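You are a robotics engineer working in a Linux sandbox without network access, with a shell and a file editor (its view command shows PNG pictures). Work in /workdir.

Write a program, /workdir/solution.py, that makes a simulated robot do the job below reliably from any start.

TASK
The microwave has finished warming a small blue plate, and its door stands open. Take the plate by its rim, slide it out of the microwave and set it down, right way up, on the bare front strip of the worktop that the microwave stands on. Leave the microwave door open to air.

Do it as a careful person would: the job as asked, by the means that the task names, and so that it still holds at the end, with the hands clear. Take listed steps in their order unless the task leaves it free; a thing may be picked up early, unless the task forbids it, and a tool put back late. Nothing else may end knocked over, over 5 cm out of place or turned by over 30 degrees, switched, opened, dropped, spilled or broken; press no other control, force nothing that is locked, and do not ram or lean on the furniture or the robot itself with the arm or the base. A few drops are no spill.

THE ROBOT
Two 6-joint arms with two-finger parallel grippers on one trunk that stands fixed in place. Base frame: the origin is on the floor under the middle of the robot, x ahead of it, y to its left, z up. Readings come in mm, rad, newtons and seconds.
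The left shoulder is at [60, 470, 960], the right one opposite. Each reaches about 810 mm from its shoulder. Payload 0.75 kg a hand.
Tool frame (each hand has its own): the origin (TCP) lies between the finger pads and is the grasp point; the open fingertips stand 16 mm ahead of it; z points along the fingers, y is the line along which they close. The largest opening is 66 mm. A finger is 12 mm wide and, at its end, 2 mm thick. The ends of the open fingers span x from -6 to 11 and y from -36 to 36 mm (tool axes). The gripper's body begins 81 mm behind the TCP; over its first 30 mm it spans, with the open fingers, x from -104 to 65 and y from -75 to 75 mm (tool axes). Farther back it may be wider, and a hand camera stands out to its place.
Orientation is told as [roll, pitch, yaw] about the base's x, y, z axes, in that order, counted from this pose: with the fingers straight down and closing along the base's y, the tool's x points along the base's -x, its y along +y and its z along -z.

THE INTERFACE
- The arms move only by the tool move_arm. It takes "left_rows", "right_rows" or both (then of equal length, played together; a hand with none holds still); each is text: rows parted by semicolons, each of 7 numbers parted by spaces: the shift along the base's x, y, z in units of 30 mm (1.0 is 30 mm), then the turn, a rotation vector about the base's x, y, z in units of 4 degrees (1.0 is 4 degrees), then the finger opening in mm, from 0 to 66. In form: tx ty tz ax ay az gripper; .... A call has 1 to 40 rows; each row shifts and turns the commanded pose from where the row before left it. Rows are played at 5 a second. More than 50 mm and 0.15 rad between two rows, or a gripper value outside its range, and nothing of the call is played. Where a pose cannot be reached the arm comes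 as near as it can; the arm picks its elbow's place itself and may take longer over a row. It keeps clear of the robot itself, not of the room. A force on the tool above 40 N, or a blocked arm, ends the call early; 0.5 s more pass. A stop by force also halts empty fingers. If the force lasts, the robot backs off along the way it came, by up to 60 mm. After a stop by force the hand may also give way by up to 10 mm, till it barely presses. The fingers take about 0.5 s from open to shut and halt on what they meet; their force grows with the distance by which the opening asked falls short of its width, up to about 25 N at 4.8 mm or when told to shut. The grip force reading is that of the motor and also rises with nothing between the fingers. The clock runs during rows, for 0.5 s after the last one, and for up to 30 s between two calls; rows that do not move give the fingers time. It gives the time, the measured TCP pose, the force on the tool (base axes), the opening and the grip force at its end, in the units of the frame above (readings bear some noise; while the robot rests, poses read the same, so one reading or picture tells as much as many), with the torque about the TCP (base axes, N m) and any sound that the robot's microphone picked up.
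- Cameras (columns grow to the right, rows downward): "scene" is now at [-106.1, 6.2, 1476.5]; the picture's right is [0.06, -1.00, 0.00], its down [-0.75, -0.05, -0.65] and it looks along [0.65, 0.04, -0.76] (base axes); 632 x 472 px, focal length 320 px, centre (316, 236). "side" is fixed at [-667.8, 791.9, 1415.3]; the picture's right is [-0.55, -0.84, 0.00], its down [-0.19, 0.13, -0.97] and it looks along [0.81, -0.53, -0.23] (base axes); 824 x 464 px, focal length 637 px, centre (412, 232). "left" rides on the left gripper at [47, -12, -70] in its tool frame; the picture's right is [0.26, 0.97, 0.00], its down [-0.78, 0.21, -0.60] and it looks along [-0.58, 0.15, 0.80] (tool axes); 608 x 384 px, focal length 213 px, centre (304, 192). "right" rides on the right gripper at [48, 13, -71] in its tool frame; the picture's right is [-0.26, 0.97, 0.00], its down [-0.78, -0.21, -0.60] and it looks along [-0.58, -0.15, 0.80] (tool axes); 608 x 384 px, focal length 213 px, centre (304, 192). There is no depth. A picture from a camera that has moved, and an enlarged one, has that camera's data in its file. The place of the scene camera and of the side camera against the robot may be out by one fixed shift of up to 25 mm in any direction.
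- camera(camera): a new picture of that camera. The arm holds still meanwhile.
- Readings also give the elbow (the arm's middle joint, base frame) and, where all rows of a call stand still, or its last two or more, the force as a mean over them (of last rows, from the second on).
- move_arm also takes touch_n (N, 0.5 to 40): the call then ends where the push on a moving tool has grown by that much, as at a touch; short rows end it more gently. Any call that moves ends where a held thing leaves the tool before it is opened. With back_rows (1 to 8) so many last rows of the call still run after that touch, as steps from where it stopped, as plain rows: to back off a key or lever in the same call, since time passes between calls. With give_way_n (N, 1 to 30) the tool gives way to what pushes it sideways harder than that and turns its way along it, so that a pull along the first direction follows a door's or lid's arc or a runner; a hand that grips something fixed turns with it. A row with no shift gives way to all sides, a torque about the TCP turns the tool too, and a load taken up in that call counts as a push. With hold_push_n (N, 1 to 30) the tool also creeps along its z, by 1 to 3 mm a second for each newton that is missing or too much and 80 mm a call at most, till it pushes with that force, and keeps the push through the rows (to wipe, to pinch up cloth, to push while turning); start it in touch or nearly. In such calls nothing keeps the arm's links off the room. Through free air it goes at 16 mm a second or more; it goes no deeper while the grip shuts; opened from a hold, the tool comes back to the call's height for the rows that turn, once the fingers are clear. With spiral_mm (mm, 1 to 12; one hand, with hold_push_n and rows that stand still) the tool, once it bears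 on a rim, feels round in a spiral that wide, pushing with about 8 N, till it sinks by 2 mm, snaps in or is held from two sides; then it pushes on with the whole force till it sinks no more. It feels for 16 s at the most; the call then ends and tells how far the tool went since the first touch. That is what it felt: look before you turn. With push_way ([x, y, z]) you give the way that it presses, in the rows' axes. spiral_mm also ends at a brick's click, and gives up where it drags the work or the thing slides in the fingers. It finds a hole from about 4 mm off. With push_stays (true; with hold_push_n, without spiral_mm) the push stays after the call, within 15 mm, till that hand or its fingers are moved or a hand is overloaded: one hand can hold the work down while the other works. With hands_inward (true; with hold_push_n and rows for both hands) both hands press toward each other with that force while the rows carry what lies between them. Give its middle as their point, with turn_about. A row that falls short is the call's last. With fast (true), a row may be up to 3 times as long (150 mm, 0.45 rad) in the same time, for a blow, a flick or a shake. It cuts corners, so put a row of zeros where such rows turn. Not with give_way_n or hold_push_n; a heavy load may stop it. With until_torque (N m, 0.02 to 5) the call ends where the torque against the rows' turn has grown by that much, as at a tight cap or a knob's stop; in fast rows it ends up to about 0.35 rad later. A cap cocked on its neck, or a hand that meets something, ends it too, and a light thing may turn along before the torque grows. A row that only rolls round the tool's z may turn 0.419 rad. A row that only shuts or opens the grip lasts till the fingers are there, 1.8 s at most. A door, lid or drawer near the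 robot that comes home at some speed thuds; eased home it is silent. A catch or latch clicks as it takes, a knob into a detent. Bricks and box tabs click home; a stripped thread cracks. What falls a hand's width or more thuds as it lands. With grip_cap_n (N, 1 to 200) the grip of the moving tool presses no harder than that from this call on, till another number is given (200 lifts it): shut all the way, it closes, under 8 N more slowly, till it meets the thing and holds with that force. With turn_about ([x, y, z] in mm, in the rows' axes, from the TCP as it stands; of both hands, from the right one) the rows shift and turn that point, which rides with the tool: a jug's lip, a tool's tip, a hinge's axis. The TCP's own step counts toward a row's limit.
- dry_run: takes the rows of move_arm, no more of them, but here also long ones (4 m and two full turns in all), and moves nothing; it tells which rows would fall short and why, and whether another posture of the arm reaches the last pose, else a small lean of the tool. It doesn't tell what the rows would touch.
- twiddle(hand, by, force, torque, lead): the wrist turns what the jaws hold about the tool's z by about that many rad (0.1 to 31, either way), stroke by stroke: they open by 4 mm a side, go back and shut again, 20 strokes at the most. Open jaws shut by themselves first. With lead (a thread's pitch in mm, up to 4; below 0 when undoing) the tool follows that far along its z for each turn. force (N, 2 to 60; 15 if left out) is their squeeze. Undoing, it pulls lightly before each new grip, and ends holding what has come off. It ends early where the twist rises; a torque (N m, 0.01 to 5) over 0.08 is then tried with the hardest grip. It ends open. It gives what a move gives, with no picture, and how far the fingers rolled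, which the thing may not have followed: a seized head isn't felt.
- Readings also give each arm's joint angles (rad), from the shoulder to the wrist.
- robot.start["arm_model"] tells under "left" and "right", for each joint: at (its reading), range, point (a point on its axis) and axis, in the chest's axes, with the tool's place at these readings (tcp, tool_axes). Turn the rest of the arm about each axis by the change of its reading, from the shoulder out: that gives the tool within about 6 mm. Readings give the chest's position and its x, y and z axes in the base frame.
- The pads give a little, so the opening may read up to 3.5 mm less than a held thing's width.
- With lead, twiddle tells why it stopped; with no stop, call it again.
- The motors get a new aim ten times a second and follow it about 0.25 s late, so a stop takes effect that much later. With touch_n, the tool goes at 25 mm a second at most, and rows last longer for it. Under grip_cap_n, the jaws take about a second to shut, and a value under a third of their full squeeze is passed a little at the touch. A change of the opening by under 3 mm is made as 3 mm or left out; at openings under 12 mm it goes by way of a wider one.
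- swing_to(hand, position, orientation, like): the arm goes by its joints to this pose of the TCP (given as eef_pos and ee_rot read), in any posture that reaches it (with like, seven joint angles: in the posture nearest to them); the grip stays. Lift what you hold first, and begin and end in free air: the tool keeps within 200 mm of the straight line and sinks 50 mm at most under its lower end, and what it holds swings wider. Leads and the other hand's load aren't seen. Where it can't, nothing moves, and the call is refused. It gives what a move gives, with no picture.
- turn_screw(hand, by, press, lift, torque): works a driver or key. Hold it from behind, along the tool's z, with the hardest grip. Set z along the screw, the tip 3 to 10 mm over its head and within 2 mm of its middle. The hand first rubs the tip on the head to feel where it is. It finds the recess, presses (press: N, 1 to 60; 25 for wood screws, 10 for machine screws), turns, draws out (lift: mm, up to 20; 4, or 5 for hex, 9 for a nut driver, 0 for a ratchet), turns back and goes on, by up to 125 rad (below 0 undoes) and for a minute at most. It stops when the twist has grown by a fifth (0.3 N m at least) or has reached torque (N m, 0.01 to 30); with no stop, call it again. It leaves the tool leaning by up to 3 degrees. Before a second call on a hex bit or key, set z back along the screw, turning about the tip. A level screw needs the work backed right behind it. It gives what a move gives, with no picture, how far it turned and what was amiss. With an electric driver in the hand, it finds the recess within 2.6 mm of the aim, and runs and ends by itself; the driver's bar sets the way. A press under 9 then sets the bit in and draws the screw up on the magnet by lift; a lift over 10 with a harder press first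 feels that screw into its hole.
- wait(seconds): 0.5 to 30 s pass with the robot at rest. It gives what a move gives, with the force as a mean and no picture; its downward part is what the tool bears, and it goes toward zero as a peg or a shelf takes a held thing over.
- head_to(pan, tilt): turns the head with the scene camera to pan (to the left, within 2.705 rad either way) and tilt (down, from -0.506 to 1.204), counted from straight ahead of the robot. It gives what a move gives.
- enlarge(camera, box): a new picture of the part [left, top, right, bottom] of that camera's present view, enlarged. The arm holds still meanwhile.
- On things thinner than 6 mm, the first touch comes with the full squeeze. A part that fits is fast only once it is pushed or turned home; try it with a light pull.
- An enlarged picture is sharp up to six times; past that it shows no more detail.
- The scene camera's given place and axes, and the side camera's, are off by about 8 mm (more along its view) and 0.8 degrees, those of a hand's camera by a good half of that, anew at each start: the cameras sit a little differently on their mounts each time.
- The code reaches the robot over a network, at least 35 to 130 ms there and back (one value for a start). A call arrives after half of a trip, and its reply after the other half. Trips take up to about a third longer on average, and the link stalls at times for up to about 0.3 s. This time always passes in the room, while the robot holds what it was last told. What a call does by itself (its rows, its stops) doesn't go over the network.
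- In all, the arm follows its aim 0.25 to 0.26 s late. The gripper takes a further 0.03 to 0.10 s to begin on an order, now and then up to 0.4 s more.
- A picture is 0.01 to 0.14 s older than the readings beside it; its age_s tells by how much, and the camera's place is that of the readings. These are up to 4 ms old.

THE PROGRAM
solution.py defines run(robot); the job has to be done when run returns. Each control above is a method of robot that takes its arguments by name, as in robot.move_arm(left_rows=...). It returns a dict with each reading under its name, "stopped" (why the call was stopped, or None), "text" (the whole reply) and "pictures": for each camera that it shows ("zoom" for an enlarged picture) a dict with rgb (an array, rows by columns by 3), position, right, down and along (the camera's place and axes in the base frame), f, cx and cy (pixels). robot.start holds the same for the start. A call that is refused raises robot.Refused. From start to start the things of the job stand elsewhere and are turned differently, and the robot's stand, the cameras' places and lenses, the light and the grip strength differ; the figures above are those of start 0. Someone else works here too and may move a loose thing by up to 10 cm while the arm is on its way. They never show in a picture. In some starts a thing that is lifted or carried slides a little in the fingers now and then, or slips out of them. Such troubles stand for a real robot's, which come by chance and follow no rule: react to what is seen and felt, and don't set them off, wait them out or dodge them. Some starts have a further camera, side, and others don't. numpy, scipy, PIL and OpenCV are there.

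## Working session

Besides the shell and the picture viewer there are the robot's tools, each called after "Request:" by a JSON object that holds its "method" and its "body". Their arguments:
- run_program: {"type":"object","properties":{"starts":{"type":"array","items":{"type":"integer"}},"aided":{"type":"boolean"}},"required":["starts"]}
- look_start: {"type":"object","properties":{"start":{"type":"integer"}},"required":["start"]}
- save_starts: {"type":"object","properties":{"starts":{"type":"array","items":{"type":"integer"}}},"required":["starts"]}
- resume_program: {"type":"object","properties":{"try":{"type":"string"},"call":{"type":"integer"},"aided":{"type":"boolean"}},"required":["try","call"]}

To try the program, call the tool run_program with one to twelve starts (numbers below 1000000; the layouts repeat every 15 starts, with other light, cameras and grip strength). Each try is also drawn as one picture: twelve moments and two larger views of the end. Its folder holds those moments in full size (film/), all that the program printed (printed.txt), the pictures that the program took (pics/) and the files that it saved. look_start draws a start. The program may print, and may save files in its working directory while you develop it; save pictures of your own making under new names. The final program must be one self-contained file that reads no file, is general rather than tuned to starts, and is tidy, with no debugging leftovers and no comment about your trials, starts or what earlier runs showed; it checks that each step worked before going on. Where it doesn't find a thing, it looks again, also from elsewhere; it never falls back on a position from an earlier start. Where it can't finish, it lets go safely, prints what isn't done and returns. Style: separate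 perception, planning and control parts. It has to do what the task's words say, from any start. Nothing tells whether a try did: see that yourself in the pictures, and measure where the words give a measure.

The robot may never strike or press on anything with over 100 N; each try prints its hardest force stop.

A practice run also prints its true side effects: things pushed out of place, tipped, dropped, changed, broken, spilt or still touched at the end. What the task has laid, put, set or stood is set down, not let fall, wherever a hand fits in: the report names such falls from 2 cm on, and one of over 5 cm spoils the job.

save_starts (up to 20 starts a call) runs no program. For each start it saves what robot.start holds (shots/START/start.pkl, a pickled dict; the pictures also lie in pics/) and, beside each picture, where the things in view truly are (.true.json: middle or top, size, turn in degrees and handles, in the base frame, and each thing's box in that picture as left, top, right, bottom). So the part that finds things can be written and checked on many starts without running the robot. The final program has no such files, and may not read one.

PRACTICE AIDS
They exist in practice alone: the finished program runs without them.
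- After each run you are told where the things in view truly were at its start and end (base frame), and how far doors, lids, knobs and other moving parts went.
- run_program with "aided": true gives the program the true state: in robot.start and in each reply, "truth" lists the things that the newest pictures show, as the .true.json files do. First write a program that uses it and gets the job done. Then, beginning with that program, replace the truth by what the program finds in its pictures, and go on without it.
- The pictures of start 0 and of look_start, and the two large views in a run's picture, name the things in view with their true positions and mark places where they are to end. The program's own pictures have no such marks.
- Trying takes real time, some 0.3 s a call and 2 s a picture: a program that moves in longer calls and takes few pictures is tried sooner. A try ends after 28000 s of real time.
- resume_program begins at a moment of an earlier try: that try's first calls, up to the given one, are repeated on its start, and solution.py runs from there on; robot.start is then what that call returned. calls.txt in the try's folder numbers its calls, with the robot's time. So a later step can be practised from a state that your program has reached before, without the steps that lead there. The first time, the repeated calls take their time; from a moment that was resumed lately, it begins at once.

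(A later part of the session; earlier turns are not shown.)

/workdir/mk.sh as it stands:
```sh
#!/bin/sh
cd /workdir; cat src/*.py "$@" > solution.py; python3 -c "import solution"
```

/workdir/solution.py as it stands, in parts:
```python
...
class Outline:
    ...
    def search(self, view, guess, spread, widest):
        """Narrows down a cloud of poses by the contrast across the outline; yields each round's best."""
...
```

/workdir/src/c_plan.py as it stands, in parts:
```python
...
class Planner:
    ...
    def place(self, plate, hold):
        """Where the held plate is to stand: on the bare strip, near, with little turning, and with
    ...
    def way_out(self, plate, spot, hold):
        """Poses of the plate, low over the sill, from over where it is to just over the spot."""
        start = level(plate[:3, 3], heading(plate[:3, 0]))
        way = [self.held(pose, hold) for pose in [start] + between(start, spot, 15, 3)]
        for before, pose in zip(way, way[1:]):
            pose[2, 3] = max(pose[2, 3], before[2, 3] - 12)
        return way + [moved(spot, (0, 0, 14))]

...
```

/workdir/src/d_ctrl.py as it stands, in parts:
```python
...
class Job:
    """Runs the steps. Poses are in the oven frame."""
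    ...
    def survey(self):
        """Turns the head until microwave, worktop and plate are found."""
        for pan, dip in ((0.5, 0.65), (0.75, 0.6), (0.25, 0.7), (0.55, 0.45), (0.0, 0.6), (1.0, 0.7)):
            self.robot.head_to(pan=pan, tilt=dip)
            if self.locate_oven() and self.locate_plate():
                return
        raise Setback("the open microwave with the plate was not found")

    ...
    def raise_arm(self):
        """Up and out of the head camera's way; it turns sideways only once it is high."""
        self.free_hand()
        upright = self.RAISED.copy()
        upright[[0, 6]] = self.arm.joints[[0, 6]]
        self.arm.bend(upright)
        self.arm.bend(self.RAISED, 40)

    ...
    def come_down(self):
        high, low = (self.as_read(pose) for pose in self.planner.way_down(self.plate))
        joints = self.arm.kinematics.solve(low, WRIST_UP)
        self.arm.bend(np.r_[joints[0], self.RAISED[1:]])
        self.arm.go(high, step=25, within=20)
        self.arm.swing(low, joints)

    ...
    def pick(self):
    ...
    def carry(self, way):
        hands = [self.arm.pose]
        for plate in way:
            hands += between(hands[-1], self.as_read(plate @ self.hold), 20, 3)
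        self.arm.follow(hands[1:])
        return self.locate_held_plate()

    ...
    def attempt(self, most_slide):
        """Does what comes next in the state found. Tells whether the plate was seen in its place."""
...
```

Request:
{"method": "run_program", "body": {"starts": [101,112,39], "aided": true}}

```text
start 101: the program ran to its end; ended at 39 s after 31 calls; force stops 0; side effects: none; picture: runs/028_start101/film.png
truly, at the start (base frame, mm): side plate middle [675.0, 394.0, 964.0], turned -27.0 degrees; left worktop top [430.0, -600.0, 900.0], turned -90.0 degrees; microwave door middle [298.0, 602.0, 1051.0], turned to 100.0 degrees (shut 0.0, open 100.0); soda maker head middle [399.0, -314.0, 1221.0], slid to 0.6 (shut 0.0, open 78.0); soda bottle middle [390.0, -314.0, 1010.0], turned -90.0 degrees; soda maker middle [440.0, -314.0, 1085.0], turned -90.0 degrees; sponge middle [400.0, 700.0, 916.0]; slice of bread middle [409.0, -109.0, 921.0]; bread board middle [410.0, -109.0, 907.0], turned -90.0 degrees; toaster browning dial middle [572.0, -144.0, 938.0], turned to 100.0 degrees (shut 0.0, open 250.0); milk jug middle [420.0, -470.0, 950.0], turned -90.0 degrees; toaster cancel button middle [575.0, -84.0, 938.0], slid to -0.0 (shut 0.0, open 2.0); microwave time dial middle [473.0, 152.0, 1057.0], turned to 0.0 degrees (shut 0.0, open 330.0); toaster lever middle [681.0, -114.0, 1026.0], slid to -0.0 (shut 0.0, open 76.0); microwave start button middle [482.0, 130.0, 949.0], slid to -0.0 (shut 0.0, open 2.0); toaster middle [712.0, -114.0, 995.0], turned -90.0 degrees
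truly, at the end (base frame, mm): side plate middle [600.0, 392.0, 964.0], turned -25.0 degrees; left worktop top [430.0, -600.0, 900.0], turned -90.0 degrees; soda bottle middle [390.0, -314.0, 1010.0], turned -90.0 degrees; microwave stop button middle [482.0, 174.0, 949.0], slid to -0.0 (shut 0.0, open 2.0); microwave time dial middle [473.0, 152.0, 1057.0], turned to 0.0 degrees (shut 0.0, open 330.0); soda maker middle [440.0, -314.0, 1085.0], turned -90.0 degrees; slice of bread middle [409.0, -109.0, 921.0]; microwave turntable middle [678.0, 388.0, 948.0], turned to -0.0 degrees (shut 0.0, open 90.0); microwave start button middle [482.0, 130.0, 949.0], slid to -0.0 (shut 0.0, open 2.0); bread board middle [410.0, -109.0, 907.0], turned -90.0 degrees; microwave door middle [298.0, 602.0, 1051.0], turned to 100.0 degrees (shut 0.0, open 100.0); china cupboard drawer middle [510.0, 267.0, 761.0], slid to 0.0 (shut 0.0, open 414.0); toaster browning dial middle [572.0, -144.0, 938.0], turned to 100.0 degrees (shut 0.0, open 250.0); milk jug middle [420.0, -470.0, 950.0], turned -90.0 degrees; sponge middle [400.0, 700.0, 916.0]; toaster cancel button middle [575.0, -84.0, 938.0], slid to -0.0 (shut 0.0, open 2.0)
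truly, parts that move: microwave door turns from 0 (shut) to 100 (open) degrees: 100 at the start, 100 to 100 on the way, 100 at the end; soda maker head slides from 0 (shut) to 78 (open) mm: 0.6 at the start, 0.6 to 0.6 on the way, 0.6 at the end; toaster browning dial turns from 0 (shut) to 250 (open) degrees: 100 at the start, 100 to 100 on the way, 100 at the end; toaster cancel button slides from 0 (shut) to 2 (open) mm: -0 at the start, -0 to -0 on the way, -0 at the end; microwave time dial turns from 0 (shut) to 330 (open) degrees: 0 at the start, 0 to 0 on the way, 0 at the end; toaster lever slides from 0 (shut) to 76 (open) mm: -0 at the start, -0 to -0 on the way, -0 at the end; microwave start button slides from 0 (shut) to 2 (open) mm: -0 at the start, -0 to -0 on the way, -0 at the end; microwave stop button slides from 0 (shut) to 2 (open) mm: -0 at the start, -0 to -0 on the way, -0 at the end
NOT done: setting the plate on the worktop (the arm was stopped: stopped in row 13 (left hand): the held thing left the tool; the commanded pose is now the measured one).
Done: taking the hand clear.

start 112: the program ran to its end; ended at 109 s after 101 calls; force stops 0; side effects: none; picture: runs/028_start112/film.png
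truly, at the start (base frame, mm): side plate middle [668.0, 499.0, 964.0], turned -90.0 degrees; left worktop top [430.0, -500.0, 900.0], turned -90.0 degrees; microwave door middle [298.0, 702.0, 1051.0], turned to 100.0 degrees (shut 0.0, open 100.0); soda maker head middle [399.0, -228.0, 1221.0], slid to 0.5 (shut 0.0, open 78.0); soda bottle middle [390.0, -228.0, 1010.0], turned -90.0 degrees; soda maker middle [440.0, -228.0, 1085.0], turned -90.0 degrees; soda maker gas button middle [502.0, -228.0, 1273.0], slid to -0.0 (shut 0.0, open 3.0); slice of bread middle [409.0, -23.0, 921.0]; bread board middle [410.0, -23.0, 907.0], turned -90.0 degrees; sponge middle [400.0, 800.0, 916.0]; milk jug middle [420.0, -370.0, 950.0], turned -90.0 degrees; toaster browning dial middle [572.0, -58.0, 938.0], turned to 100.0 degrees (shut 0.0, open 250.0); toaster cancel button middle [575.0, 2.0, 938.0], slid to -0.0 (shut 0.0, open 2.0); microwave time dial middle [473.0, 251.0, 1057.0], turned to 0.0 degrees (shut 0.0, open 330.0)
truly, at the end (base frame, mm): side plate middle [421.0, 403.0, 912.0], turned -89.0 degrees; left worktop top [430.0, -500.0, 900.0], turned -90.0 degrees; microwave time dial middle [473.0, 251.0, 1057.0], turned to 0.0 degrees (shut 0.0, open 330.0); soda maker head middle [399.0, -228.0, 1221.0], slid to 0.5 (shut 0.0, open 78.0); microwave stop button middle [482.0, 273.0, 949.0], slid to -0.0 (shut 0.0, open 2.0); microwave start button middle [482.0, 229.0, 949.0], slid to -0.0 (shut 0.0, open 2.0); soda bottle middle [390.0, -228.0, 1010.0], turned -90.0 degrees; soda maker middle [440.0, -228.0, 1085.0], turned -90.0 degrees; soda maker gas button middle [502.0, -228.0, 1273.0], slid to -0.0 (shut 0.0, open 3.0); slice of bread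 middle [409.0, -23.0, 921.0]; bread board middle [410.0, -23.0, 907.0], turned -90.0 degrees; china cupboard drawer middle [510.0, 367.0, 761.0], slid to 0.0 (shut 0.0, open 414.0); microwave door middle [298.0, 702.0, 1051.0], turned to 100.0 degrees (shut 0.0, open 100.0); milk jug middle [420.0, -370.0, 950.0], turned -90.0 degrees; microwave turntable middle [679.0, 487.0, 948.0], turned to 0.2 degrees (shut 0.0, open 90.0); toaster browning dial middle [572.0, -58.0, 938.0], turned to 100.0 degrees (shut 0.0, open 250.0)
truly, parts that move: microwave door turns from 0 (shut) to 100 (open) degrees: 100 at the start, 100 to 100 on the way, 100 at the end; soda maker head slides from 0 (shut) to 78 (open) mm: 0.5 at the start, 0.5 to 0.5 on the way, 0.5 at the end; soda maker gas button slides from 0 (shut) to 3 (open) mm: -0 at the start, -0 to -0 on the way, -0 at the end; toaster browning dial turns from 0 (shut) to 250 (open) degrees: 100 at the start, 100 to 100 on the way, 100 at the end; toaster cancel button slides from 0 (shut) to 2 (open) mm: -0 at the start, -0 to -0 on the way, -0 at the end; microwave time dial turns from 0 (shut) to 330 (open) degrees: 0 at the start, 0 to 0 on the way, 0 at the end; microwave stop button slides from 0 (shut) to 2 (open) mm: -0 at the start, -0 to -0 on the way, -0 at the end; microwave start button slides from 0 (shut) to 2 (open) mm: -0 at the start, -0 to -0 on the way, -0 at the end
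Done: setting the plate on the worktop.
Done: taking the hand clear.

start 39: the program ran to its end; ended at 126 s after 127 calls; force stops 0; side effects: none; picture: runs/028_start39/film.png
truly, at the start (base frame, mm): side plate middle [760.0, 509.0, 964.0], turned 6.0 degrees; left worktop top [530.0, -500.0, 900.0], turned -90.0 degrees; microwave door middle [398.0, 702.0, 1051.0], turned to 100.0 degrees (shut 0.0, open 100.0); soda maker head middle [499.0, -202.0, 1221.0], slid to 0.5 (shut 0.0, open 78.0); soda bottle middle [490.0, -202.0, 1010.0], turned -90.0 degrees; sponge middle [500.0, 800.0, 916.0]; slice of bread middle [509.0, 3.0, 921.0]; soda maker middle [540.0, -202.0, 1085.0], turned -90.0 degrees; bread board middle [510.0, 3.0, 907.0], turned -90.0 degrees; soda maker gas button middle [602.0, -202.0, 1273.0], slid to -0.0 (shut 0.0, open 3.0); milk jug middle [520.0, -370.0, 950.0], turned -90.0 degrees
truly, at the end (base frame, mm): side plate middle [506.0, 497.0, 912.0], turned 20.0 degrees; left worktop top [530.0, -500.0, 900.0], turned -90.0 degrees; microwave door middle [398.0, 702.0, 1051.0], turned to 100.0 degrees (shut 0.0, open 100.0); soda maker head middle [499.0, -202.0, 1221.0], slid to 0.5 (shut 0.0, open 78.0); microwave time dial middle [573.0, 252.0, 1057.0], turned to 0.0 degrees (shut 0.0, open 330.0); microwave stop button middle [582.0, 274.0, 949.0], slid to -0.0 (shut 0.0, open 2.0); soda bottle middle [490.0, -202.0, 1010.0], turned -90.0 degrees; microwave start button middle [582.0, 230.0, 949.0], slid to -0.0 (shut 0.0, open 2.0); slice of bread middle [509.0, 3.0, 921.0]; soda maker middle [540.0, -202.0, 1085.0], turned -90.0 degrees; bread board middle [510.0, 3.0, 907.0], turned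 -90.0 degrees; china cupboard drawer middle [610.0, 367.0, 761.0], slid to 0.0 (shut 0.0, open 414.0); soda maker gas button middle [602.0, -202.0, 1273.0], slid to -0.0 (shut 0.0, open 3.0); sponge middle [500.0, 800.0, 916.0]; microwave turntable middle [779.0, 488.0, 948.0], turned to -0.4 degrees (shut 0.0, open 90.0); milk jug middle [520.0, -370.0, 950.0], turned -90.0 degrees
truly, parts that move: microwave door turns from 0 (shut) to 100 (open) degrees: 100 at the start, 100 to 100 on the way, 100 at the end; soda maker head slides from 0 (shut) to 78 (open) mm: 0.5 at the start, 0.5 to 0.5 on the way, 0.5 at the end; soda maker gas button slides from 0 (shut) to 3 (open) mm: -0 at the start, -0 to -0 on the way, -0 at the end; microwave time dial turns from 0 (shut) to 330 (open) degrees: 0 at the start, 0 to 0 on the way, 0 at the end; microwave stop button slides from 0 (shut) to 2 (open) mm: -0 at the start, -0 to -0 on the way, -0 at the end; microwave start button slides from 0 (shut) to 2 (open) mm: -0 at the start, -0 to -0 on the way, -0 at the end; microwave turntable turns from 0 (shut) to 90 (open) degrees: 0 at the start, -0.4 to 0.1 on the way, -0.4 at the end; china cupboard drawer slides from 0 (shut) to 414 (open) mm: 0 at the start, 0 to 0 on the way, 0 at the end
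Done: setting the plate on the worktop.
Done: taking the hand clear.
```

```bash
cd /workdir && for d in runs/028_start*; do echo == $d $(grep -c " dry " $d/trace.txt) dry, $(grep " dry " $d/trace.txt | grep -c short) short; grep -h -A12 "DROPPED" $d/trace.txt | grep "DROPPED\|locate_plate\| grasp \|drag\|!!" | cut -c1-130;  grep " move " $d/trace.txt | grep "reach" | cut -c1-260| head -3; tail -n 3 $d/trace.txt | cut -c1-130; done
```

```text
== runs/028_start101 4 dry, 1 short
30 move 2 [-71.5 -18.7 124.9  11.1  11.3  -0.3] F [  1  -1 -12] g 0.0 26 q [1.15, -0.89]   TRUE [90.  4. 76.] 0
31 move 1 [-71.7 -18.4 139.3  11.1  11.5  -0.3] F [  0  -1 -12] g 0.0 26 q [1.2, -0.86]   TRUE [90.  4. 76.] 0
cpu 4.4
== runs/028_start112 15 dry, 5 short
>> DROPPED 45
   34 locate_plate [ 54.3 -15.   76.1   0.1  -0. ] q 1.00/0.77 TRUE [ 55. -16.  76.] 0
   36 grasp [11.8 26.  40. ]
   38 locate_plate [ 54.2 -15.   76.1   0.1  -0.1] q 0.96/0.68 TRUE [ 55. -16.  76.] 0
>> DROPPED -5
   58 locate_plate [-43.5 -34.9  42.9 -24.9  -0.3] q 0.89/0.69 TRUE [-38. -36.  44.] 26
>> drag_off_sill
>> DROPPED -65
   100 locate_plate [-94.3 -87.3  27.1  -0.3  -0.7] q 0.91/0.63 TRUE [-89. -85.  24.] 1
   100 locate_plate [-94.3 -87.3  27.1  -0.3  -0.7] q 0.91/0.63 TRUE [-89. -85.  24.] 1
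101 move 2 [-177.1 -123.7  138.8   23.4   18.9    0.9] F [  3  -1 -10] g 29.8 0 q [1.78, -1.32]   TRUE [-89. -85.  24.] 0
cpu 13.6
== runs/028_start39 16 dry, 0 short
>> DROPPED 45
   33 locate_plate [50.9  1.4 76.1  0.1 -0. ] q 0.98/0.54 TRUE [50.  0. 76.] 0
   35 grasp [15.9 26.  40. ]
   37 locate_plate [50.7  1.4 76.1  0.1 -0. ] q 1.00/0.54 TRUE [50.  0. 76.] 0
   40 locate_plate [50.3  1.2 76.4  0.1 -0. ] q 1.00/0.53 TRUE [50.  0. 76.] 0
>> DROPPED -5
   53 locate_plate [-43.5  10.2  42.8 -24.8  -0.2] q 0.98/0.58 TRUE [-38.   8.  44.] 26
>> drag_off_sill
>> DROPPED -65
   90 locate_plate [-108.9   -4.    37.2   -0.2    1.1] q 0.99/0.52 TRUE [-91.   3.  25.] 1
   92 grasp [16.2 26.  40. ]
   96 locate_plate [-95.2   3.3  24.8  -0.1   0.2] q 0.99/0.72 TRUE [-91.   3.  24.] 0
   126 locate_plate [-107.8   10.    24.8    0.     0. ] q 0.99/0.69 TRUE [-104.    9.   24.] 0
127 move 4 [-221.6  -29.6  141.9   15.    18.     3.3] F [ 2 -5 -9] g 15.0 0 q [1.41, -0.73]   TRUE [-104.    9.   24.] 0
cpu 16.9
```

```bash
cd /workdir && cat > xslip.py <<'E'


def do(self):
    self.raise_arm();self.survey();self.come_down()
    try:
        self.pick()
        spot=self.planner.place(self.plate,self.hold)
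        self.carry([w for w in self.planner.way_out(self.plate,spot,self.hold) if w[0,3]>45])
    except Setback as e: print(e)
    for count in range(12):
        try:
            if self.attempt(7+2*count): return
        except Setback as e: print(e)
Job.do=do
E
./mk.sh xslip.py wrap.py
```

```text
(no output)
```

Request:
{"method": "run_program", "body": {"starts": [101], "aided": true}}

```text
start 101: the program ran to its end; ended at 52 s after 45 calls; force stops 0; side effects: none; picture: runs/029_start101/film.png
truly, at the start (base frame, mm): side plate middle [675.0, 394.0, 964.0], turned -27.0 degrees; left worktop top [430.0, -600.0, 900.0], turned -90.0 degrees; microwave door middle [298.0, 602.0, 1051.0], turned to 100.0 degrees (shut 0.0, open 100.0); soda maker head middle [399.0, -314.0, 1221.0], slid to 0.6 (shut 0.0, open 78.0); soda bottle middle [390.0, -314.0, 1010.0], turned -90.0 degrees; soda maker middle [440.0, -314.0, 1085.0], turned -90.0 degrees; sponge middle [400.0, 700.0, 916.0]; slice of bread middle [409.0, -109.0, 921.0]; bread board middle [410.0, -109.0, 907.0], turned -90.0 degrees; toaster browning dial middle [572.0, -144.0, 938.0], turned to 100.0 degrees (shut 0.0, open 250.0); milk jug middle [420.0, -470.0, 950.0], turned -90.0 degrees; toaster cancel button middle [575.0, -84.0, 938.0], slid to -0.0 (shut 0.0, open 2.0); microwave time dial middle [473.0, 152.0, 1057.0], turned to 0.0 degrees (shut 0.0, open 330.0); toaster lever middle [681.0, -114.0, 1026.0], slid to -0.0 (shut 0.0, open 76.0); microwave start button middle [482.0, 130.0, 949.0], slid to -0.0 (shut 0.0, open 2.0); toaster middle [712.0, -114.0, 995.0], turned -90.0 degrees
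truly, at the end (base frame, mm): side plate middle [398.0, 378.0, 912.0], turned -18.0 degrees; left worktop top [430.0, -600.0, 900.0], turned -90.0 degrees; soda bottle middle [390.0, -314.0, 1010.0], turned -90.0 degrees; soda maker middle [440.0, -314.0, 1085.0], turned -90.0 degrees; slice of bread middle [409.0, -109.0, 921.0]; microwave door middle [298.0, 602.0, 1051.0], turned to 100.0 degrees (shut 0.0, open 100.0); bread board middle [410.0, -109.0, 907.0], turned -90.0 degrees; microwave time dial middle [473.0, 152.0, 1057.0], turned to 0.0 degrees (shut 0.0, open 330.0); microwave stop button middle [482.0, 174.0, 949.0], slid to -0.0 (shut 0.0, open 2.0); microwave start button middle [482.0, 130.0, 949.0], slid to -0.0 (shut 0.0, open 2.0); toaster browning dial middle [572.0, -144.0, 938.0], turned to 100.0 degrees (shut 0.0, open 250.0); milk jug middle [420.0, -470.0, 950.0], turned -90.0 degrees; toaster cancel button middle [575.0, -84.0, 938.0], slid to -0.0 (shut 0.0, open 2.0); china cupboard drawer middle [510.0, 267.0, 761.0], slid to 0.0 (shut 0.0, open 414.0); sponge middle [400.0, 700.0, 916.0]; toaster lever middle [681.0, -114.0, 1026.0], slid to -0.0 (shut 0.0, open 76.0)
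truly, parts that move: microwave door turns from 0 (shut) to 100 (open) degrees: 100 at the start, 100 to 100 on the way, 100 at the end; soda maker head slides from 0 (shut) to 78 (open) mm: 0.6 at the start, 0.6 to 0.6 on the way, 0.6 at the end; toaster browning dial turns from 0 (shut) to 250 (open) degrees: 100 at the start, 100 to 100 on the way, 100 at the end; toaster cancel button slides from 0 (shut) to 2 (open) mm: -0 at the start, -0 to -0 on the way, -0 at the end; microwave time dial turns from 0 (shut) to 330 (open) degrees: 0 at the start, 0 to 0 on the way, 0 at the end; toaster lever slides from 0 (shut) to 76 (open) mm: -0 at the start, -0 to -0 on the way, -0 at the end; microwave start button slides from 0 (shut) to 2 (open) mm: -0 at the start, -0 to -0 on the way, -0 at the end; microwave stop button slides from 0 (shut) to 2 (open) mm: -0 at the start, -0 to -0 on the way, -0 at the end
Done: setting the plate on the worktop.
Done: taking the hand clear.
```

```bash
cd /workdir && tail -n +27 runs/029_start101/trace.txt | grep -v " dry " | cut -c1-175 | head -24
```

```text
   26 place [-112.7    5.    24. ] 20
27 move 13 [-28.   -8.7  85.1  11.3  12.4  -0.6] F [ 14  -4 -11] g 4.2 33 q [0.94, -0.86]   TRUE [50.  2. 93.] 7
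   28 locate_held_plate True [48.8  2.6 93.2 -6.6 -2.7] q 1.00/0.80 hold [-77.9   3.5   1.3  -0.2  19.4   0.7] TRUE [49.  2. 93.] 7
   29 locate_held_plate True [47.1  3.  93.3 -6.6 -2.7] q 1.00/0.80 hold [-76.4   2.8   1.1  -0.2  19.4   0.7] TRUE [48.  2. 93.] 7
   30 place [-112.7  -10.    24. ] 16
31 move 1 [-29.   -8.3  93.   11.6  12.2   0.4] F [  0  -1 -16] g 4.2 33 q [0.96, -0.86]   TRUE [ 49.   3. 101.] 7
   32 locate_held_plate True [ 47.6   4.3 101.1  -7.   -1.7] q 1.00/0.80 hold [-77.9   3.1   1.7  -0.2  19.4   0.7] TRUE [ 49.   3. 101.] 7
   33 place [-112.7  -10.    24. ] 16
34 move 14 [-188.4  -26.7   48.9   15.6   18.3    1.1] F [3 0 3] g 4.2 33 q [1.59, -1.2]   TRUE [-111.  -11.   50.] 1
   35 locate_held_plate True [-114.7  -10.2   51.2   -1.3    0.5] q 0.98/0.78 hold [-75.4   4.4  -0.6  -0.   19.4   0.3] TRUE [-111.  -10.   50.] 1
>> set_down
36 move 4 [-188.9  -26.3   28.6   15.8   18.8    0.7] F [ 0 -2  6] g 4.2 34 q [1.56, -1.2]   TRUE [-112.   -9.   28.] 1
37 move 1 [-188.6  -26.5   25.2   15.8   18.7    0.6] F [ 0 -2  6] g 4.2 33 q [1.55, -1.2]   TRUE [-112.  -10.   24.] 0
38 move 1 [-187.9  -26.9   24.5   15.5   18.     0.7] F [-1 -2 12] g 4.2 32 q [1.53, -1.21]   TRUE [-111.  -10.   25.] 1
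39 move 1 [-188.2  -26.3   28.6   15.5   18.     0.9] F [  0   0 -17] g 4.2 33 q [1.54, -1.21]   TRUE [-111.  -10.   28.] 1
40 move 3 [-187.9  -26.8   30.9   15.4   17.9    1.4] F [  0   1 -14] g 15.3 0 q [1.54, -1.21]   TRUE [-111.  -10.   24.] 0
42 move 6 [-228.5  -38.5   46.    15.5   18.     1.4] F [  3   1 -14] g 15.3 0 q [1.8, -1.34]   TRUE [-112.  -10.   24.] 0
43 move 2 [-229.2  -39.1   69.2   15.5   17.9    1.4] F [  4   1 -13] g 15.3 0 q [1.83, -1.38]   TRUE [-112.  -10.   24.] 0
   44 locate_plate [-115.4   -9.6   24.1   -0.    -0. ] q 0.99/0.81 TRUE [-112.  -10.   24.] 0
45 move 4 [-229.7  -39.4  138.1   15.1   17.8    1.3] F [  4  -2 -10] g 15.3 0 q [1.88, -1.48]   TRUE [-112.  -10.   24.] 0
cpu 6.5
```

```bash
cd /workdir && ./mk.sh && md5sum solution.py && cp solution.py final_candidate.py && python3 - <<'E'
import ast,re
s=open('solution.py').read();t=ast.parse(s)
names=[n.name for n in ast.walk(t) if isinstance(n,(ast.FunctionDef,ast.ClassDef))]+re.findall(r'\b[A-Z][A-Z_]{2,}\b',s)
print('unused:',[n for n in set(names) if len(re.findall(r'\b'+n+r'\b',s))<2])
print([l for l in s.split('\n') if re.search(r'trial|debug|truth|earlier|start \d',l)])
E
```

```text
417933e4330bfb810ffc6a693e75bd85  solution.py
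unused: ['run', 'NOT']
['            def miss(trial):', '                return ((view.project(apply(trial, self.points)) - edges) * normals).sum(-1)']
```

Request:
{"method": "run_program", "body": {"starts": [200,201,202,203,204,205,206,207,208,209,210,214]}}

```text
start 200: the program ran to its end; ended at 53 s after 44 calls; force stops 0; side effects: none; picture: runs/030_start200/film.png
truly, at the start (base frame, mm): side plate middle [717.0, 456.0, 964.0], turned -62.0 degrees; left worktop top [480.0, -550.0, 900.0], turned -90.0 degrees; microwave door middle [348.0, 651.0, 1051.0], turned to 100.0 degrees (shut 0.0, open 100.0); soda maker head middle [490.0, -190.0, 1221.0], slid to 0.5 (shut 0.0, open 78.0); soda bottle middle [481.0, -190.0, 1010.0], turned -90.0 degrees; soda maker middle [531.0, -190.0, 1085.0], turned -90.0 degrees; soda maker gas button middle [593.0, -190.0, 1273.0], slid to -0.0 (shut 0.0, open 3.0); slice of bread middle [500.0, 15.0, 921.0]; bread board middle [501.0, 15.0, 907.0], turned -90.0 degrees; milk jug middle [470.0, -420.0, 950.0], turned -90.0 degrees; sponge middle [450.0, 750.0, 916.0]; toaster browning dial middle [663.0, -20.0, 938.0], turned to 100.0 degrees (shut 0.0, open 250.0); microwave time dial middle [523.0, 201.0, 1057.0], turned to 0.0 degrees (shut 0.0, open 330.0); microwave start button middle [532.0, 179.0, 949.0], slid to -0.0 (shut 0.0, open 2.0)
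truly, at the end (base frame, mm): side plate middle [449.0, 463.0, 912.0], turned -52.0 degrees; left worktop top [480.0, -550.0, 900.0], turned -90.0 degrees; soda maker head middle [490.0, -190.0, 1221.0], slid to 0.5 (shut 0.0, open 78.0); soda bottle middle [481.0, -190.0, 1010.0], turned -90.0 degrees; microwave door middle [348.0, 651.0, 1051.0], turned to 100.0 degrees (shut 0.0, open 100.0); microwave time dial middle [523.0, 201.0, 1057.0], turned to 0.0 degrees (shut 0.0, open 330.0); microwave stop button middle [532.0, 223.0, 949.0], slid to -0.0 (shut 0.0, open 2.0); soda maker middle [531.0, -190.0, 1085.0], turned -90.0 degrees; microwave start button middle [532.0, 179.0, 949.0], slid to -0.0 (shut 0.0, open 2.0); soda maker gas button middle [593.0, -190.0, 1273.0], slid to -0.0 (shut 0.0, open 3.0); slice of bread middle [500.0, 15.0, 921.0]; bread board middle [501.0, 15.0, 907.0], turned -90.0 degrees; milk jug middle [470.0, -420.0, 950.0], turned -90.0 degrees; china cupboard drawer middle [560.0, 317.0, 761.0], slid to 0.0 (shut 0.0, open 414.0); sponge middle [450.0, 750.0, 916.0]; microwave turntable middle [729.0, 437.0, 948.0], turned to -0.1 degrees (shut 0.0, open 90.0)
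truly, parts that move: microwave door turns from 0 (shut) to 100 (open) degrees: 100 at the start, 100 to 100 on the way, 100 at the end; soda maker head slides from 0 (shut) to 78 (open) mm: 0.5 at the start, 0.5 to 0.5 on the way, 0.5 at the end; soda maker gas button slides from 0 (shut) to 3 (open) mm: -0 at the start, -0 to -0 on the way, -0 at the end; toaster browning dial turns from 0 (shut) to 250 (open) degrees: 100 at the start, 100 to 100 on the way, 100 at the end; microwave time dial turns from 0 (shut) to 330 (open) degrees: 0 at the start, 0 to 0 on the way, 0 at the end; microwave start button slides from 0 (shut) to 2 (open) mm: -0 at the start, -0 to -0 on the way, -0 at the end; microwave stop button slides from 0 (shut) to 2 (open) mm: -0 at the start, -0 to -0 on the way, -0 at the end; microwave turntable turns from 0 (shut) to 90 (open) degrees: 0 at the start, -0.1 to 0 on the way, -0.1 at the end
Done: setting the plate on the worktop.
Done: taking the hand clear.

start 201: the program ran to its end; ended at 56 s after 52 calls; force stops 0; side effects: none; picture: runs/030_start201/film.png
truly, at the start (base frame, mm): side plate middle [768.0, 373.0, 964.0], turned -61.0 degrees; left worktop top [530.0, -600.0, 900.0], turned -90.0 degrees; soda maker head middle [499.0, -204.0, 1221.0], slid to 0.5 (shut 0.0, open 78.0); soda bottle middle [490.0, -204.0, 1010.0], turned -90.0 degrees; microwave time dial middle [573.0, 152.0, 1057.0], turned to 0.0 degrees (shut 0.0, open 330.0); slice of bread middle [509.0, 1.0, 921.0]; soda maker middle [540.0, -204.0, 1085.0], turned -90.0 degrees; bread board middle [510.0, 1.0, 907.0], turned -90.0 degrees; soda maker gas button middle [602.0, -204.0, 1273.0], slid to -0.0 (shut 0.0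, open 3.0); microwave start button middle [582.0, 130.0, 949.0], slid to -0.0 (shut 0.0, open 2.0); microwave stop button middle [582.0, 174.0, 949.0], slid to -0.0 (shut 0.0, open 2.0); milk jug middle [520.0, -470.0, 950.0], turned -90.0 degrees; toaster cancel button middle [675.0, 26.0, 938.0], slid to -0.0 (shut 0.0, open 2.0); toaster browning dial middle [672.0, -34.0, 938.0], turned to 100.0 degrees (shut 0.0, open 250.0)
truly, at the end (base frame, mm): side plate middle [489.0, 377.0, 912.0], turned -59.0 degrees; left worktop top [530.0, -600.0, 900.0], turned -90.0 degrees; soda maker head middle [499.0, -204.0, 1221.0], slid to 0.5 (shut 0.0, open 78.0); soda bottle middle [490.0, -204.0, 1010.0], turned -90.0 degrees; microwave door middle [398.0, 602.0, 1051.0], turned to 100.0 degrees (shut 0.0, open 100.0); microwave time dial middle [573.0, 152.0, 1057.0], turned to 0.0 degrees (shut 0.0, open 330.0); soda maker middle [540.0, -204.0, 1085.0], turned -90.0 degrees; microwave stop button middle [582.0, 174.0, 949.0], slid to -0.0 (shut 0.0, open 2.0); microwave start button middle [582.0, 130.0, 949.0], slid to -0.0 (shut 0.0, open 2.0); soda maker gas button middle [602.0, -204.0, 1273.0], slid to -0.0 (shut 0.0, open 3.0); slice of bread middle [509.0, 1.0, 921.0]; bread board middle [510.0, 1.0, 907.0], turned -90.0 degrees; milk jug middle [520.0, -470.0, 950.0], turned -90.0 degrees; china cupboard drawer middle [610.0, 267.0, 761.0], slid to 0.0 (shut 0.0, open 414.0); sponge middle [500.0, 700.0, 916.0]
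truly, parts that move: soda maker head slides from 0 (shut) to 78 (open) mm: 0.5 at the start, 0.5 to 0.5 on the way, 0.5 at the end; microwave time dial turns from 0 (shut) to 330 (open) degrees: 0 at the start, 0 to 0 on the way, 0 at the end; soda maker gas button slides from 0 (shut) to 3 (open) mm: -0 at the start, -0 to -0 on the way, -0 at the end; microwave start button slides from 0 (shut) to 2 (open) mm: -0 at the start, -0 to -0 on the way, -0 at the end; microwave stop button slides from 0 (shut) to 2 (open) mm: -0 at the start, -0 to -0 on the way, -0 at the end; toaster cancel button slides from 0 (shut) to 2 (open) mm: -0 at the start, -0 to -0 on the way, -0 at the end; toaster browning dial turns from 0 (shut) to 250 (open) degrees: 100 at the start, 100 to 100 on the way, 100 at the end; microwave door turns from 0 (shut) to 100 (open) degrees: 100 at the start, 100 to 100 on the way, 100 at the end
Done: setting the plate on the worktop.
Done: taking the hand clear.

start 202: the program ran to its end; ended at 68 s after 62 calls; force stops 0; side effects: side plate was dropped, not set down; picture: runs/030_start202/film.png
truly, at the start (base frame, mm): side plate middle [668.0, 499.0, 964.0], turned -90.0 degrees; left worktop top [430.0, -500.0, 900.0], turned -90.0 degrees; microwave door middle [298.0, 702.0, 1051.0], turned to 100.0 degrees (shut 0.0, open 100.0); soda maker head middle [399.0, -228.0, 1221.0], slid to 0.6 (shut 0.0, open 78.0); soda bottle middle [390.0, -228.0, 1010.0], turned -90.0 degrees; slice of bread middle [409.0, -23.0, 921.0]; bread board middle [410.0, -23.0, 907.0], turned -90.0 degrees; soda maker middle [440.0, -228.0, 1085.0], turned -90.0 degrees; soda maker gas button middle [502.0, -228.0, 1273.0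], slid to -0.0 (shut 0.0, open 3.0); sponge middle [400.0, 800.0, 916.0]; toaster browning dial middle [572.0, -58.0, 938.0], turned to 100.0 degrees (shut 0.0, open 250.0); milk jug middle [420.0, -370.0, 950.0], turned -90.0 degrees; toaster cancel button middle [575.0, 2.0, 938.0], slid to -0.0 (shut 0.0, open 2.0); microwave time dial middle [473.0, 252.0, 1057.0], turned to 0.0 degrees (shut 0.0, open 330.0); microwave start button middle [482.0, 230.0, 949.0], slid to -0.0 (shut 0.0, open 2.0); toaster lever middle [681.0, -28.0, 1026.0], slid to -0.0 (shut 0.0, open 76.0)
truly, at the end (base frame, mm): side plate middle [396.0, 463.0, 912.0], turned -82.0 degrees; left worktop top [430.0, -500.0, 900.0], turned -90.0 degrees; soda maker head middle [399.0, -228.0, 1221.0], slid to 0.6 (shut 0.0, open 78.0); soda bottle middle [390.0, -228.0, 1010.0], turned -90.0 degrees; microwave time dial middle [473.0, 252.0, 1057.0], turned to 0.0 degrees (shut 0.0, open 330.0); microwave stop button middle [482.0, 274.0, 949.0], slid to -0.0 (shut 0.0, open 2.0); slice of bread middle [409.0, -23.0, 921.0]; microwave door middle [298.0, 702.0, 1051.0], turned to 100.0 degrees (shut 0.0, open 100.0); bread board middle [410.0, -23.0, 907.0], turned -90.0 degrees; soda maker middle [440.0, -228.0, 1085.0], turned -90.0 degrees; microwave start button middle [482.0, 230.0, 949.0], slid to -0.0 (shut 0.0, open 2.0); soda maker gas button middle [502.0, -228.0, 1273.0], slid to -0.0 (shut 0.0, open 3.0); china cupboard drawer middle [510.0, 367.0, 761.0], slid to 0.0 (shut 0.0, open 414.0); toaster browning dial middle [572.0, -58.0, 938.0], turned to 100.0 degrees (shut 0.0, open 250.0); milk jug middle [420.0, -370.0, 950.0], turned -90.0 degrees; microwave turntable middle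 [678.0, 488.0, 948.0], turned to -0.0 degrees (shut 0.0, open 90.0)
truly, parts that move: microwave door turns from 0 (shut) to 100 (open) degrees: 100 at the start, 100 to 100 on the way, 100 at the end; soda maker head slides from 0 (shut) to 78 (open) mm: 0.6 at the start, 0.6 to 0.6 on the way, 0.6 at the end; soda maker gas button slides from 0 (shut) to 3 (open) mm: -0 at the start, -0 to -0 on the way, -0 at the end; toaster browning dial turns from 0 (shut) to 250 (open) degrees: 100 at the start, 100 to 100 on the way, 100 at the end; toaster cancel button slides from 0 (shut) to 2 (open) mm: -0 at the start, -0 to -0 on the way, -0 at the end; microwave time dial turns from 0 (shut) to 330 (open) degrees: 0 at the start, 0 to 0 on the way, 0 at the end; microwave start button slides from 0 (shut) to 2 (open) mm: -0 at the start, -0 to -0 on the way, -0 at the end; toaster lever slides from 0 (shut) to 76 (open) mm: -0 at the start, -0 to -0 on the way, -0 at the end
Setback: no bare spot of the worktop is in reach
Setback: the arm was stopped: stopped in row 11 (left hand): the held thing left the tool; the commanded pose is now the measured one
Done: setting the plate on the worktop.
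Done: taking the hand clear.

start 203: the program ran to its end; ended at 54 s after 46 calls; force stops 0; side effects: none; picture: runs/030_start203/film.png
truly, at the start (base frame, mm): side plate middle [769.0, 502.0, 964.0], turned -82.0 degrees; left worktop top [530.0, -500.0, 900.0], turned -90.0 degrees; soda maker head middle [527.0, -140.0, 1221.0], slid to 0.6 (shut 0.0, open 78.0); soda bottle middle [518.0, -140.0, 1010.0], turned -90.0 degrees; slice of bread middle [537.0, 65.0, 921.0]; microwave time dial middle [573.0, 252.0, 1057.0], turned to 0.0 degrees (shut 0.0, open 330.0); bread board middle [538.0, 65.0, 907.0], turned -90.0 degrees; soda maker middle [568.0, -140.0, 1085.0], turned -90.0 degrees; microwave start button middle [582.0, 230.0, 949.0], slid to -0.0 (shut 0.0, open 2.0); soda maker gas button middle [630.0, -140.0, 1273.0], slid to -0.0 (shut 0.0, open 3.0); microwave stop button middle [582.0, 274.0, 949.0], slid to -0.0 (shut 0.0, open 2.0); milk jug middle [520.0, -370.0, 950.0], turned -90.0 degrees
truly, at the end (base frame, mm): side plate middle [492.0, 506.0, 912.0], turned -78.0 degrees; left worktop top [530.0, -500.0, 900.0], turned -90.0 degrees; microwave door middle [398.0, 702.0, 1051.0], turned to 100.0 degrees (shut 0.0, open 100.0); soda maker head middle [527.0, -140.0, 1221.0], slid to 0.6 (shut 0.0, open 78.0); soda bottle middle [518.0, -140.0, 1010.0], turned -90.0 degrees; microwave time dial middle [573.0, 252.0, 1057.0], turned to 0.0 degrees (shut 0.0, open 330.0); microwave stop button middle [582.0, 274.0, 949.0], slid to -0.0 (shut 0.0, open 2.0); microwave start button middle [582.0, 230.0, 949.0], slid to -0.0 (shut 0.0, open 2.0); soda maker middle [568.0, -140.0, 1085.0], turned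 -90.0 degrees; slice of bread middle [537.0, 65.0, 921.0]; sponge middle [500.0, 800.0, 916.0]; china cupboard drawer middle [610.0, 367.0, 761.0], slid to 0.0 (shut 0.0, open 414.0); bread board middle [538.0, 65.0, 907.0], turned -90.0 degrees; soda maker gas button middle [630.0, -140.0, 1273.0], slid to -0.0 (shut 0.0, open 3.0); microwave turntable middle [779.0, 488.0, 948.0], turned to -0.0 degrees (shut 0.0, open 90.0); milk jug middle [520.0, -370.0, 950.0], turned -90.0 degrees
truly, parts that move: soda maker head slides from 0 (shut) to 78 (open) mm: 0.6 at the start, 0.6 to 0.6 on the way, 0.6 at the end; microwave time dial turns from 0 (shut) to 330 (open) degrees: 0 at the start, 0 to 0 on the way, 0 at the end; microwave start button slides from 0 (shut) to 2 (open) mm: -0 at the start, -0 to -0 on the way, -0 at the end; soda maker gas button slides from 0 (shut) to 3 (open) mm: -0 at the start, -0 to -0 on the way, -0 at the end; microwave stop button slides from 0 (shut) to 2 (open) mm: -0 at the start, -0 to -0 on the way, -0 at the end; microwave door turns from 0 (shut) to 100 (open) degrees: 100 at the start, 100 to 100 on the way, 100 at the end; microwave turntable turns from 0 (shut) to 90 (open) degrees: -0 at the start, -0 to -0 on the way, -0 at the end; china cupboard drawer slides from 0 (shut) to 414 (open) mm: 0 at the start, 0 to 0 on the way, 0 at the end
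Done: setting the plate on the worktop.
Done: taking the hand clear.

start 204: the program ran to its end; ended at 52 s after 45 calls; force stops 0; side effects: none; picture: runs/030_start204/film.png
truly, at the start (base frame, mm): side plate middle [760.0, 509.0, 964.0], turned 6.0 degrees; left worktop top [530.0, -500.0, 900.0], turned -90.0 degrees; microwave door middle [398.0, 701.0, 1051.0], turned to 100.0 degrees (shut 0.0, open 100.0); soda maker head middle [499.0, -202.0, 1221.0], slid to 0.5 (shut 0.0, open 78.0); soda bottle middle [490.0, -202.0, 1010.0], turned -90.0 degrees; sponge middle [500.0, 800.0, 916.0]; slice of bread middle [509.0, 3.0, 921.0]; bread board middle [510.0, 3.0, 907.0], turned -90.0 degrees; soda maker middle [540.0, -202.0, 1085.0], turned -90.0 degrees; soda maker gas button middle [602.0, -202.0, 1273.0], slid to -0.0 (shut 0.0, open 3.0); milk jug middle [520.0, -370.0, 950.0], turned -90.0 degrees; microwave time dial middle [573.0, 251.0, 1057.0], turned to 0.0 degrees (shut 0.0, open 330.0); toaster browning dial middle [672.0, -32.0, 938.0], turned to 100.0 degrees (shut 0.0, open 250.0); microwave stop button middle [582.0, 273.0, 949.0], slid to -0.0 (shut 0.0, open 2.0)
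truly, at the end (base frame, mm): side plate middle [488.0, 511.0, 912.0], turned 11.0 degrees; left worktop top [530.0, -500.0, 900.0], turned -90.0 degrees; microwave door middle [398.0, 701.0, 1051.0], turned to 100.0 degrees (shut 0.0, open 100.0); soda maker head middle [499.0, -202.0, 1221.0], slid to 0.5 (shut 0.0, open 78.0); soda bottle middle [490.0, -202.0, 1010.0], turned -90.0 degrees; microwave time dial middle [573.0, 251.0, 1057.0], turned to 0.0 degrees (shut 0.0, open 330.0); microwave stop button middle [582.0, 273.0, 949.0], slid to -0.0 (shut 0.0, open 2.0); microwave start button middle [582.0, 229.0, 949.0], slid to -0.0 (shut 0.0, open 2.0); slice of bread middle [509.0, 3.0, 921.0]; bread board middle [510.0, 3.0, 907.0], turned -90.0 degrees; soda maker middle [540.0, -202.0, 1085.0], turned -90.0 degrees; china cupboard drawer middle [610.0, 367.0, 761.0], slid to 0.0 (shut 0.0, open 414.0); soda maker gas button middle [602.0, -202.0, 1273.0], slid to -0.0 (shut 0.0, open 3.0); sponge middle [500.0, 800.0, 916.0]; microwave turntable middle [779.0, 487.0, 948.0], turned to -0.1 degrees (shut 0.0, open 90.0); milk jug middle [520.0, -370.0, 950.0], turned -90.0 degrees
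truly, parts that move: microwave door turns from 0 (shut) to 100 (open) degrees: 100 at the start, 100 to 100 on the way, 100 at the end; soda maker head slides from 0 (shut) to 78 (open) mm: 0.5 at the start, 0.5 to 0.5 on the way, 0.5 at the end; soda maker gas button slides from 0 (shut) to 3 (open) mm: -0 at the start, -0 to -0 on the way, -0 at the end; microwave time dial turns from 0 (shut) to 330 (open) degrees: 0 at the start, 0 to 0 on the way, 0 at the end; toaster browning dial turns from 0 (shut) to 250 (open) degrees: 100 at the start, 100 to 100 on the way, 100 at the end; microwave stop button slides from 0 (shut) to 2 (open) mm: -0 at the start, -0 to -0 on the way, -0 at the end; microwave start button slides from 0 (shut) to 2 (open) mm: -0 at the start, -0 to -0 on the way, -0 at the end; microwave turntable turns from 0 (shut) to 90 (open) degrees: 0 at the start, -0.1 to 0 on the way, -0.1 at the end
Done: setting the plate on the worktop.
Done: taking the hand clear.

start 205: the program ran to its end; ended at 54 s after 47 calls; force stops 0; side effects: none; picture: runs/030_start205/film.png
truly, at the start (base frame, mm): side plate middle [716.0, 375.0, 964.0], turned 96.0 degrees; left worktop top [480.0, -650.0, 900.0], turned -90.0 degrees; microwave door middle [348.0, 552.0, 1051.0], turned to 100.0 degrees (shut 0.0, open 100.0); sponge middle [450.0, 650.0, 916.0]; soda maker head middle [449.0, -348.0, 1221.0], slid to 0.7 (shut 0.0, open 78.0); soda bottle middle [440.0, -348.0, 1010.0], turned -90.0 degrees; slice of bread middle [459.0, -143.0, 921.0]; bread board middle [460.0, -143.0, 907.0], turned -90.0 degrees; soda maker middle [490.0, -348.0, 1085.0], turned -90.0 degrees; soda maker gas button middle [552.0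, -348.0, 1273.0], slid to -0.0 (shut 0.0, open 3.0); toaster browning dial middle [622.0, -178.0, 938.0], turned to 100.0 degrees (shut 0.0, open 250.0); microwave time dial middle [523.0, 101.0, 1057.0], turned to 0.0 degrees (shut 0.0, open 330.0); toaster cancel button middle [625.0, -118.0, 938.0], slid to -0.0 (shut 0.0, open 2.0); microwave start button middle [532.0, 79.0, 949.0], slid to -0.0 (shut 0.0, open 2.0); milk jug middle [470.0, -520.0, 950.0], turned -90.0 degrees; microwave stop button middle [532.0, 124.0, 949.0], slid to -0.0 (shut 0.0, open 2.0)
truly, at the end (base frame, mm): side plate middle [441.0, 339.0, 912.0], turned 96.0 degrees; left worktop top [480.0, -650.0, 900.0], turned -90.0 degrees; microwave door middle [348.0, 552.0, 1051.0], turned to 100.0 degrees (shut 0.0, open 100.0); soda maker head middle [449.0, -348.0, 1221.0], slid to 0.7 (shut 0.0, open 78.0); soda bottle middle [440.0, -348.0, 1010.0], turned -90.0 degrees; slice of bread middle [459.0, -143.0, 921.0]; bread board middle [460.0, -143.0, 907.0], turned -90.0 degrees; soda maker middle [490.0, -348.0, 1085.0], turned -90.0 degrees; soda maker gas button middle [552.0, -348.0, 1273.0], slid to -0.0 (shut 0.0, open 3.0); microwave time dial middle [523.0, 101.0, 1057.0], turned to 0.0 degrees (shut 0.0, open 330.0); microwave stop button middle [532.0, 124.0, 949.0], slid to -0.0 (shut 0.0, open 2.0); microwave start button middle [532.0, 79.0, 949.0], slid to -0.0 (shut 0.0, open 2.0); toaster browning dial middle [622.0, -178.0, 938.0], turned to 100.0 degrees (shut 0.0, open 250.0); sponge middle [450.0, 650.0, 916.0]; toaster cancel button middle [625.0, -118.0, 938.0], slid to -0.0 (shut 0.0, open 2.0); milk jug middle [470.0, -520.0, 950.0], turned -90.0 degrees
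truly, parts that move: microwave door turns from 0 (shut) to 100 (open) degrees: 100 at the start, 100 to 100 on the way, 100 at the end; soda maker head slides from 0 (shut) to 78 (open) mm: 0.7 at the start, 0.7 to 0.7 on the way, 0.7 at the end; soda maker gas button slides from 0 (shut) to 3 (open) mm: -0 at the start, -0 to -0 on the way, -0 at the end; toaster browning dial turns from 0 (shut) to 250 (open) degrees: 100 at the start, 100 to 100 on the way, 100 at the end; microwave time dial turns from 0 (shut) to 330 (open) degrees: 0 at the start, 0 to 0 on the way, 0 at the end; toaster cancel button slides from 0 (shut) to 2 (open) mm: -0 at the start, -0 to -0 on the way, -0 at the end; microwave start button slides from 0 (shut) to 2 (open) mm: -0 at the start, -0 to -0 on the way, -0 at the end; microwave stop button slides from 0 (shut) to 2 (open) mm: -0 at the start, -0 to -0 on the way, -0 at the end
Done: setting the plate on the worktop.
Done: taking the hand clear.

start 206: the program ran to its end; ended at 56 s after 48 calls; force stops 0; side effects: none; picture: runs/030_start206/film.png
truly, at the start (base frame, mm): side plate middle [675.0, 394.0, 964.0], turned -27.0 degrees; left worktop top [430.0, -600.0, 900.0], turned -90.0 degrees; microwave door middle [298.0, 602.0, 1051.0], turned to 100.0 degrees (shut 0.0, open 100.0); soda maker head middle [399.0, -314.0, 1221.0], slid to 0.6 (shut 0.0, open 78.0); soda bottle middle [390.0, -314.0, 1010.0], turned -90.0 degrees; soda maker middle [440.0, -314.0, 1085.0], turned -90.0 degrees; sponge middle [400.0, 700.0, 916.0]; slice of bread middle [409.0, -109.0, 921.0]; bread board middle [410.0, -109.0, 907.0], turned -90.0 degrees; soda maker gas button middle [502.0, -314.0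, 1273.0], slid to -0.0 (shut 0.0, open 3.0); milk jug middle [420.0, -470.0, 950.0], turned -90.0 degrees; toaster browning dial middle [572.0, -144.0, 938.0], turned to 100.0 degrees (shut 0.0, open 250.0); toaster cancel button middle [575.0, -84.0, 938.0], slid to -0.0 (shut 0.0, open 2.0); microwave time dial middle [473.0, 152.0, 1057.0], turned to 0.0 degrees (shut 0.0, open 330.0); toaster lever middle [681.0, -114.0, 1026.0], slid to -0.0 (shut 0.0, open 76.0); microwave start button middle [482.0, 130.0, 949.0], slid to -0.0 (shut 0.0, open 2.0)
truly, at the end (base frame, mm): side plate middle [398.0, 392.0, 912.0], turned -14.0 degrees; left worktop top [430.0, -600.0, 900.0], turned -90.0 degrees; soda maker head middle [399.0, -314.0, 1221.0], slid to 0.6 (shut 0.0, open 78.0); soda bottle middle [390.0, -314.0, 1010.0], turned -90.0 degrees; soda maker middle [440.0, -314.0, 1085.0], turned -90.0 degrees; microwave door middle [298.0, 602.0, 1051.0], turned to 100.0 degrees (shut 0.0, open 100.0); slice of bread middle [409.0, -109.0, 921.0]; bread board middle [410.0, -109.0, 907.0], turned -90.0 degrees; microwave time dial middle [473.0, 152.0, 1057.0], turned to 0.0 degrees (shut 0.0, open 330.0); soda maker gas button middle [502.0, -314.0, 1273.0], slid to -0.0 (shut 0.0, open 3.0); microwave stop button middle [482.0, 174.0, 949.0], slid to -0.0 (shut 0.0, open 2.0); microwave start button middle [482.0, 130.0, 949.0], slid to -0.0 (shut 0.0, open 2.0); milk jug middle [420.0, -470.0, 950.0], turned -90.0 degrees; toaster browning dial middle [572.0, -144.0, 938.0], turned to 100.0 degrees (shut 0.0, open 250.0); china cupboard drawer middle [510.0, 267.0, 761.0], slid to 0.0 (shut 0.0, open 414.0); toaster cancel button middle [575.0, -84.0, 938.0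], slid to -0.0 (shut 0.0, open 2.0)
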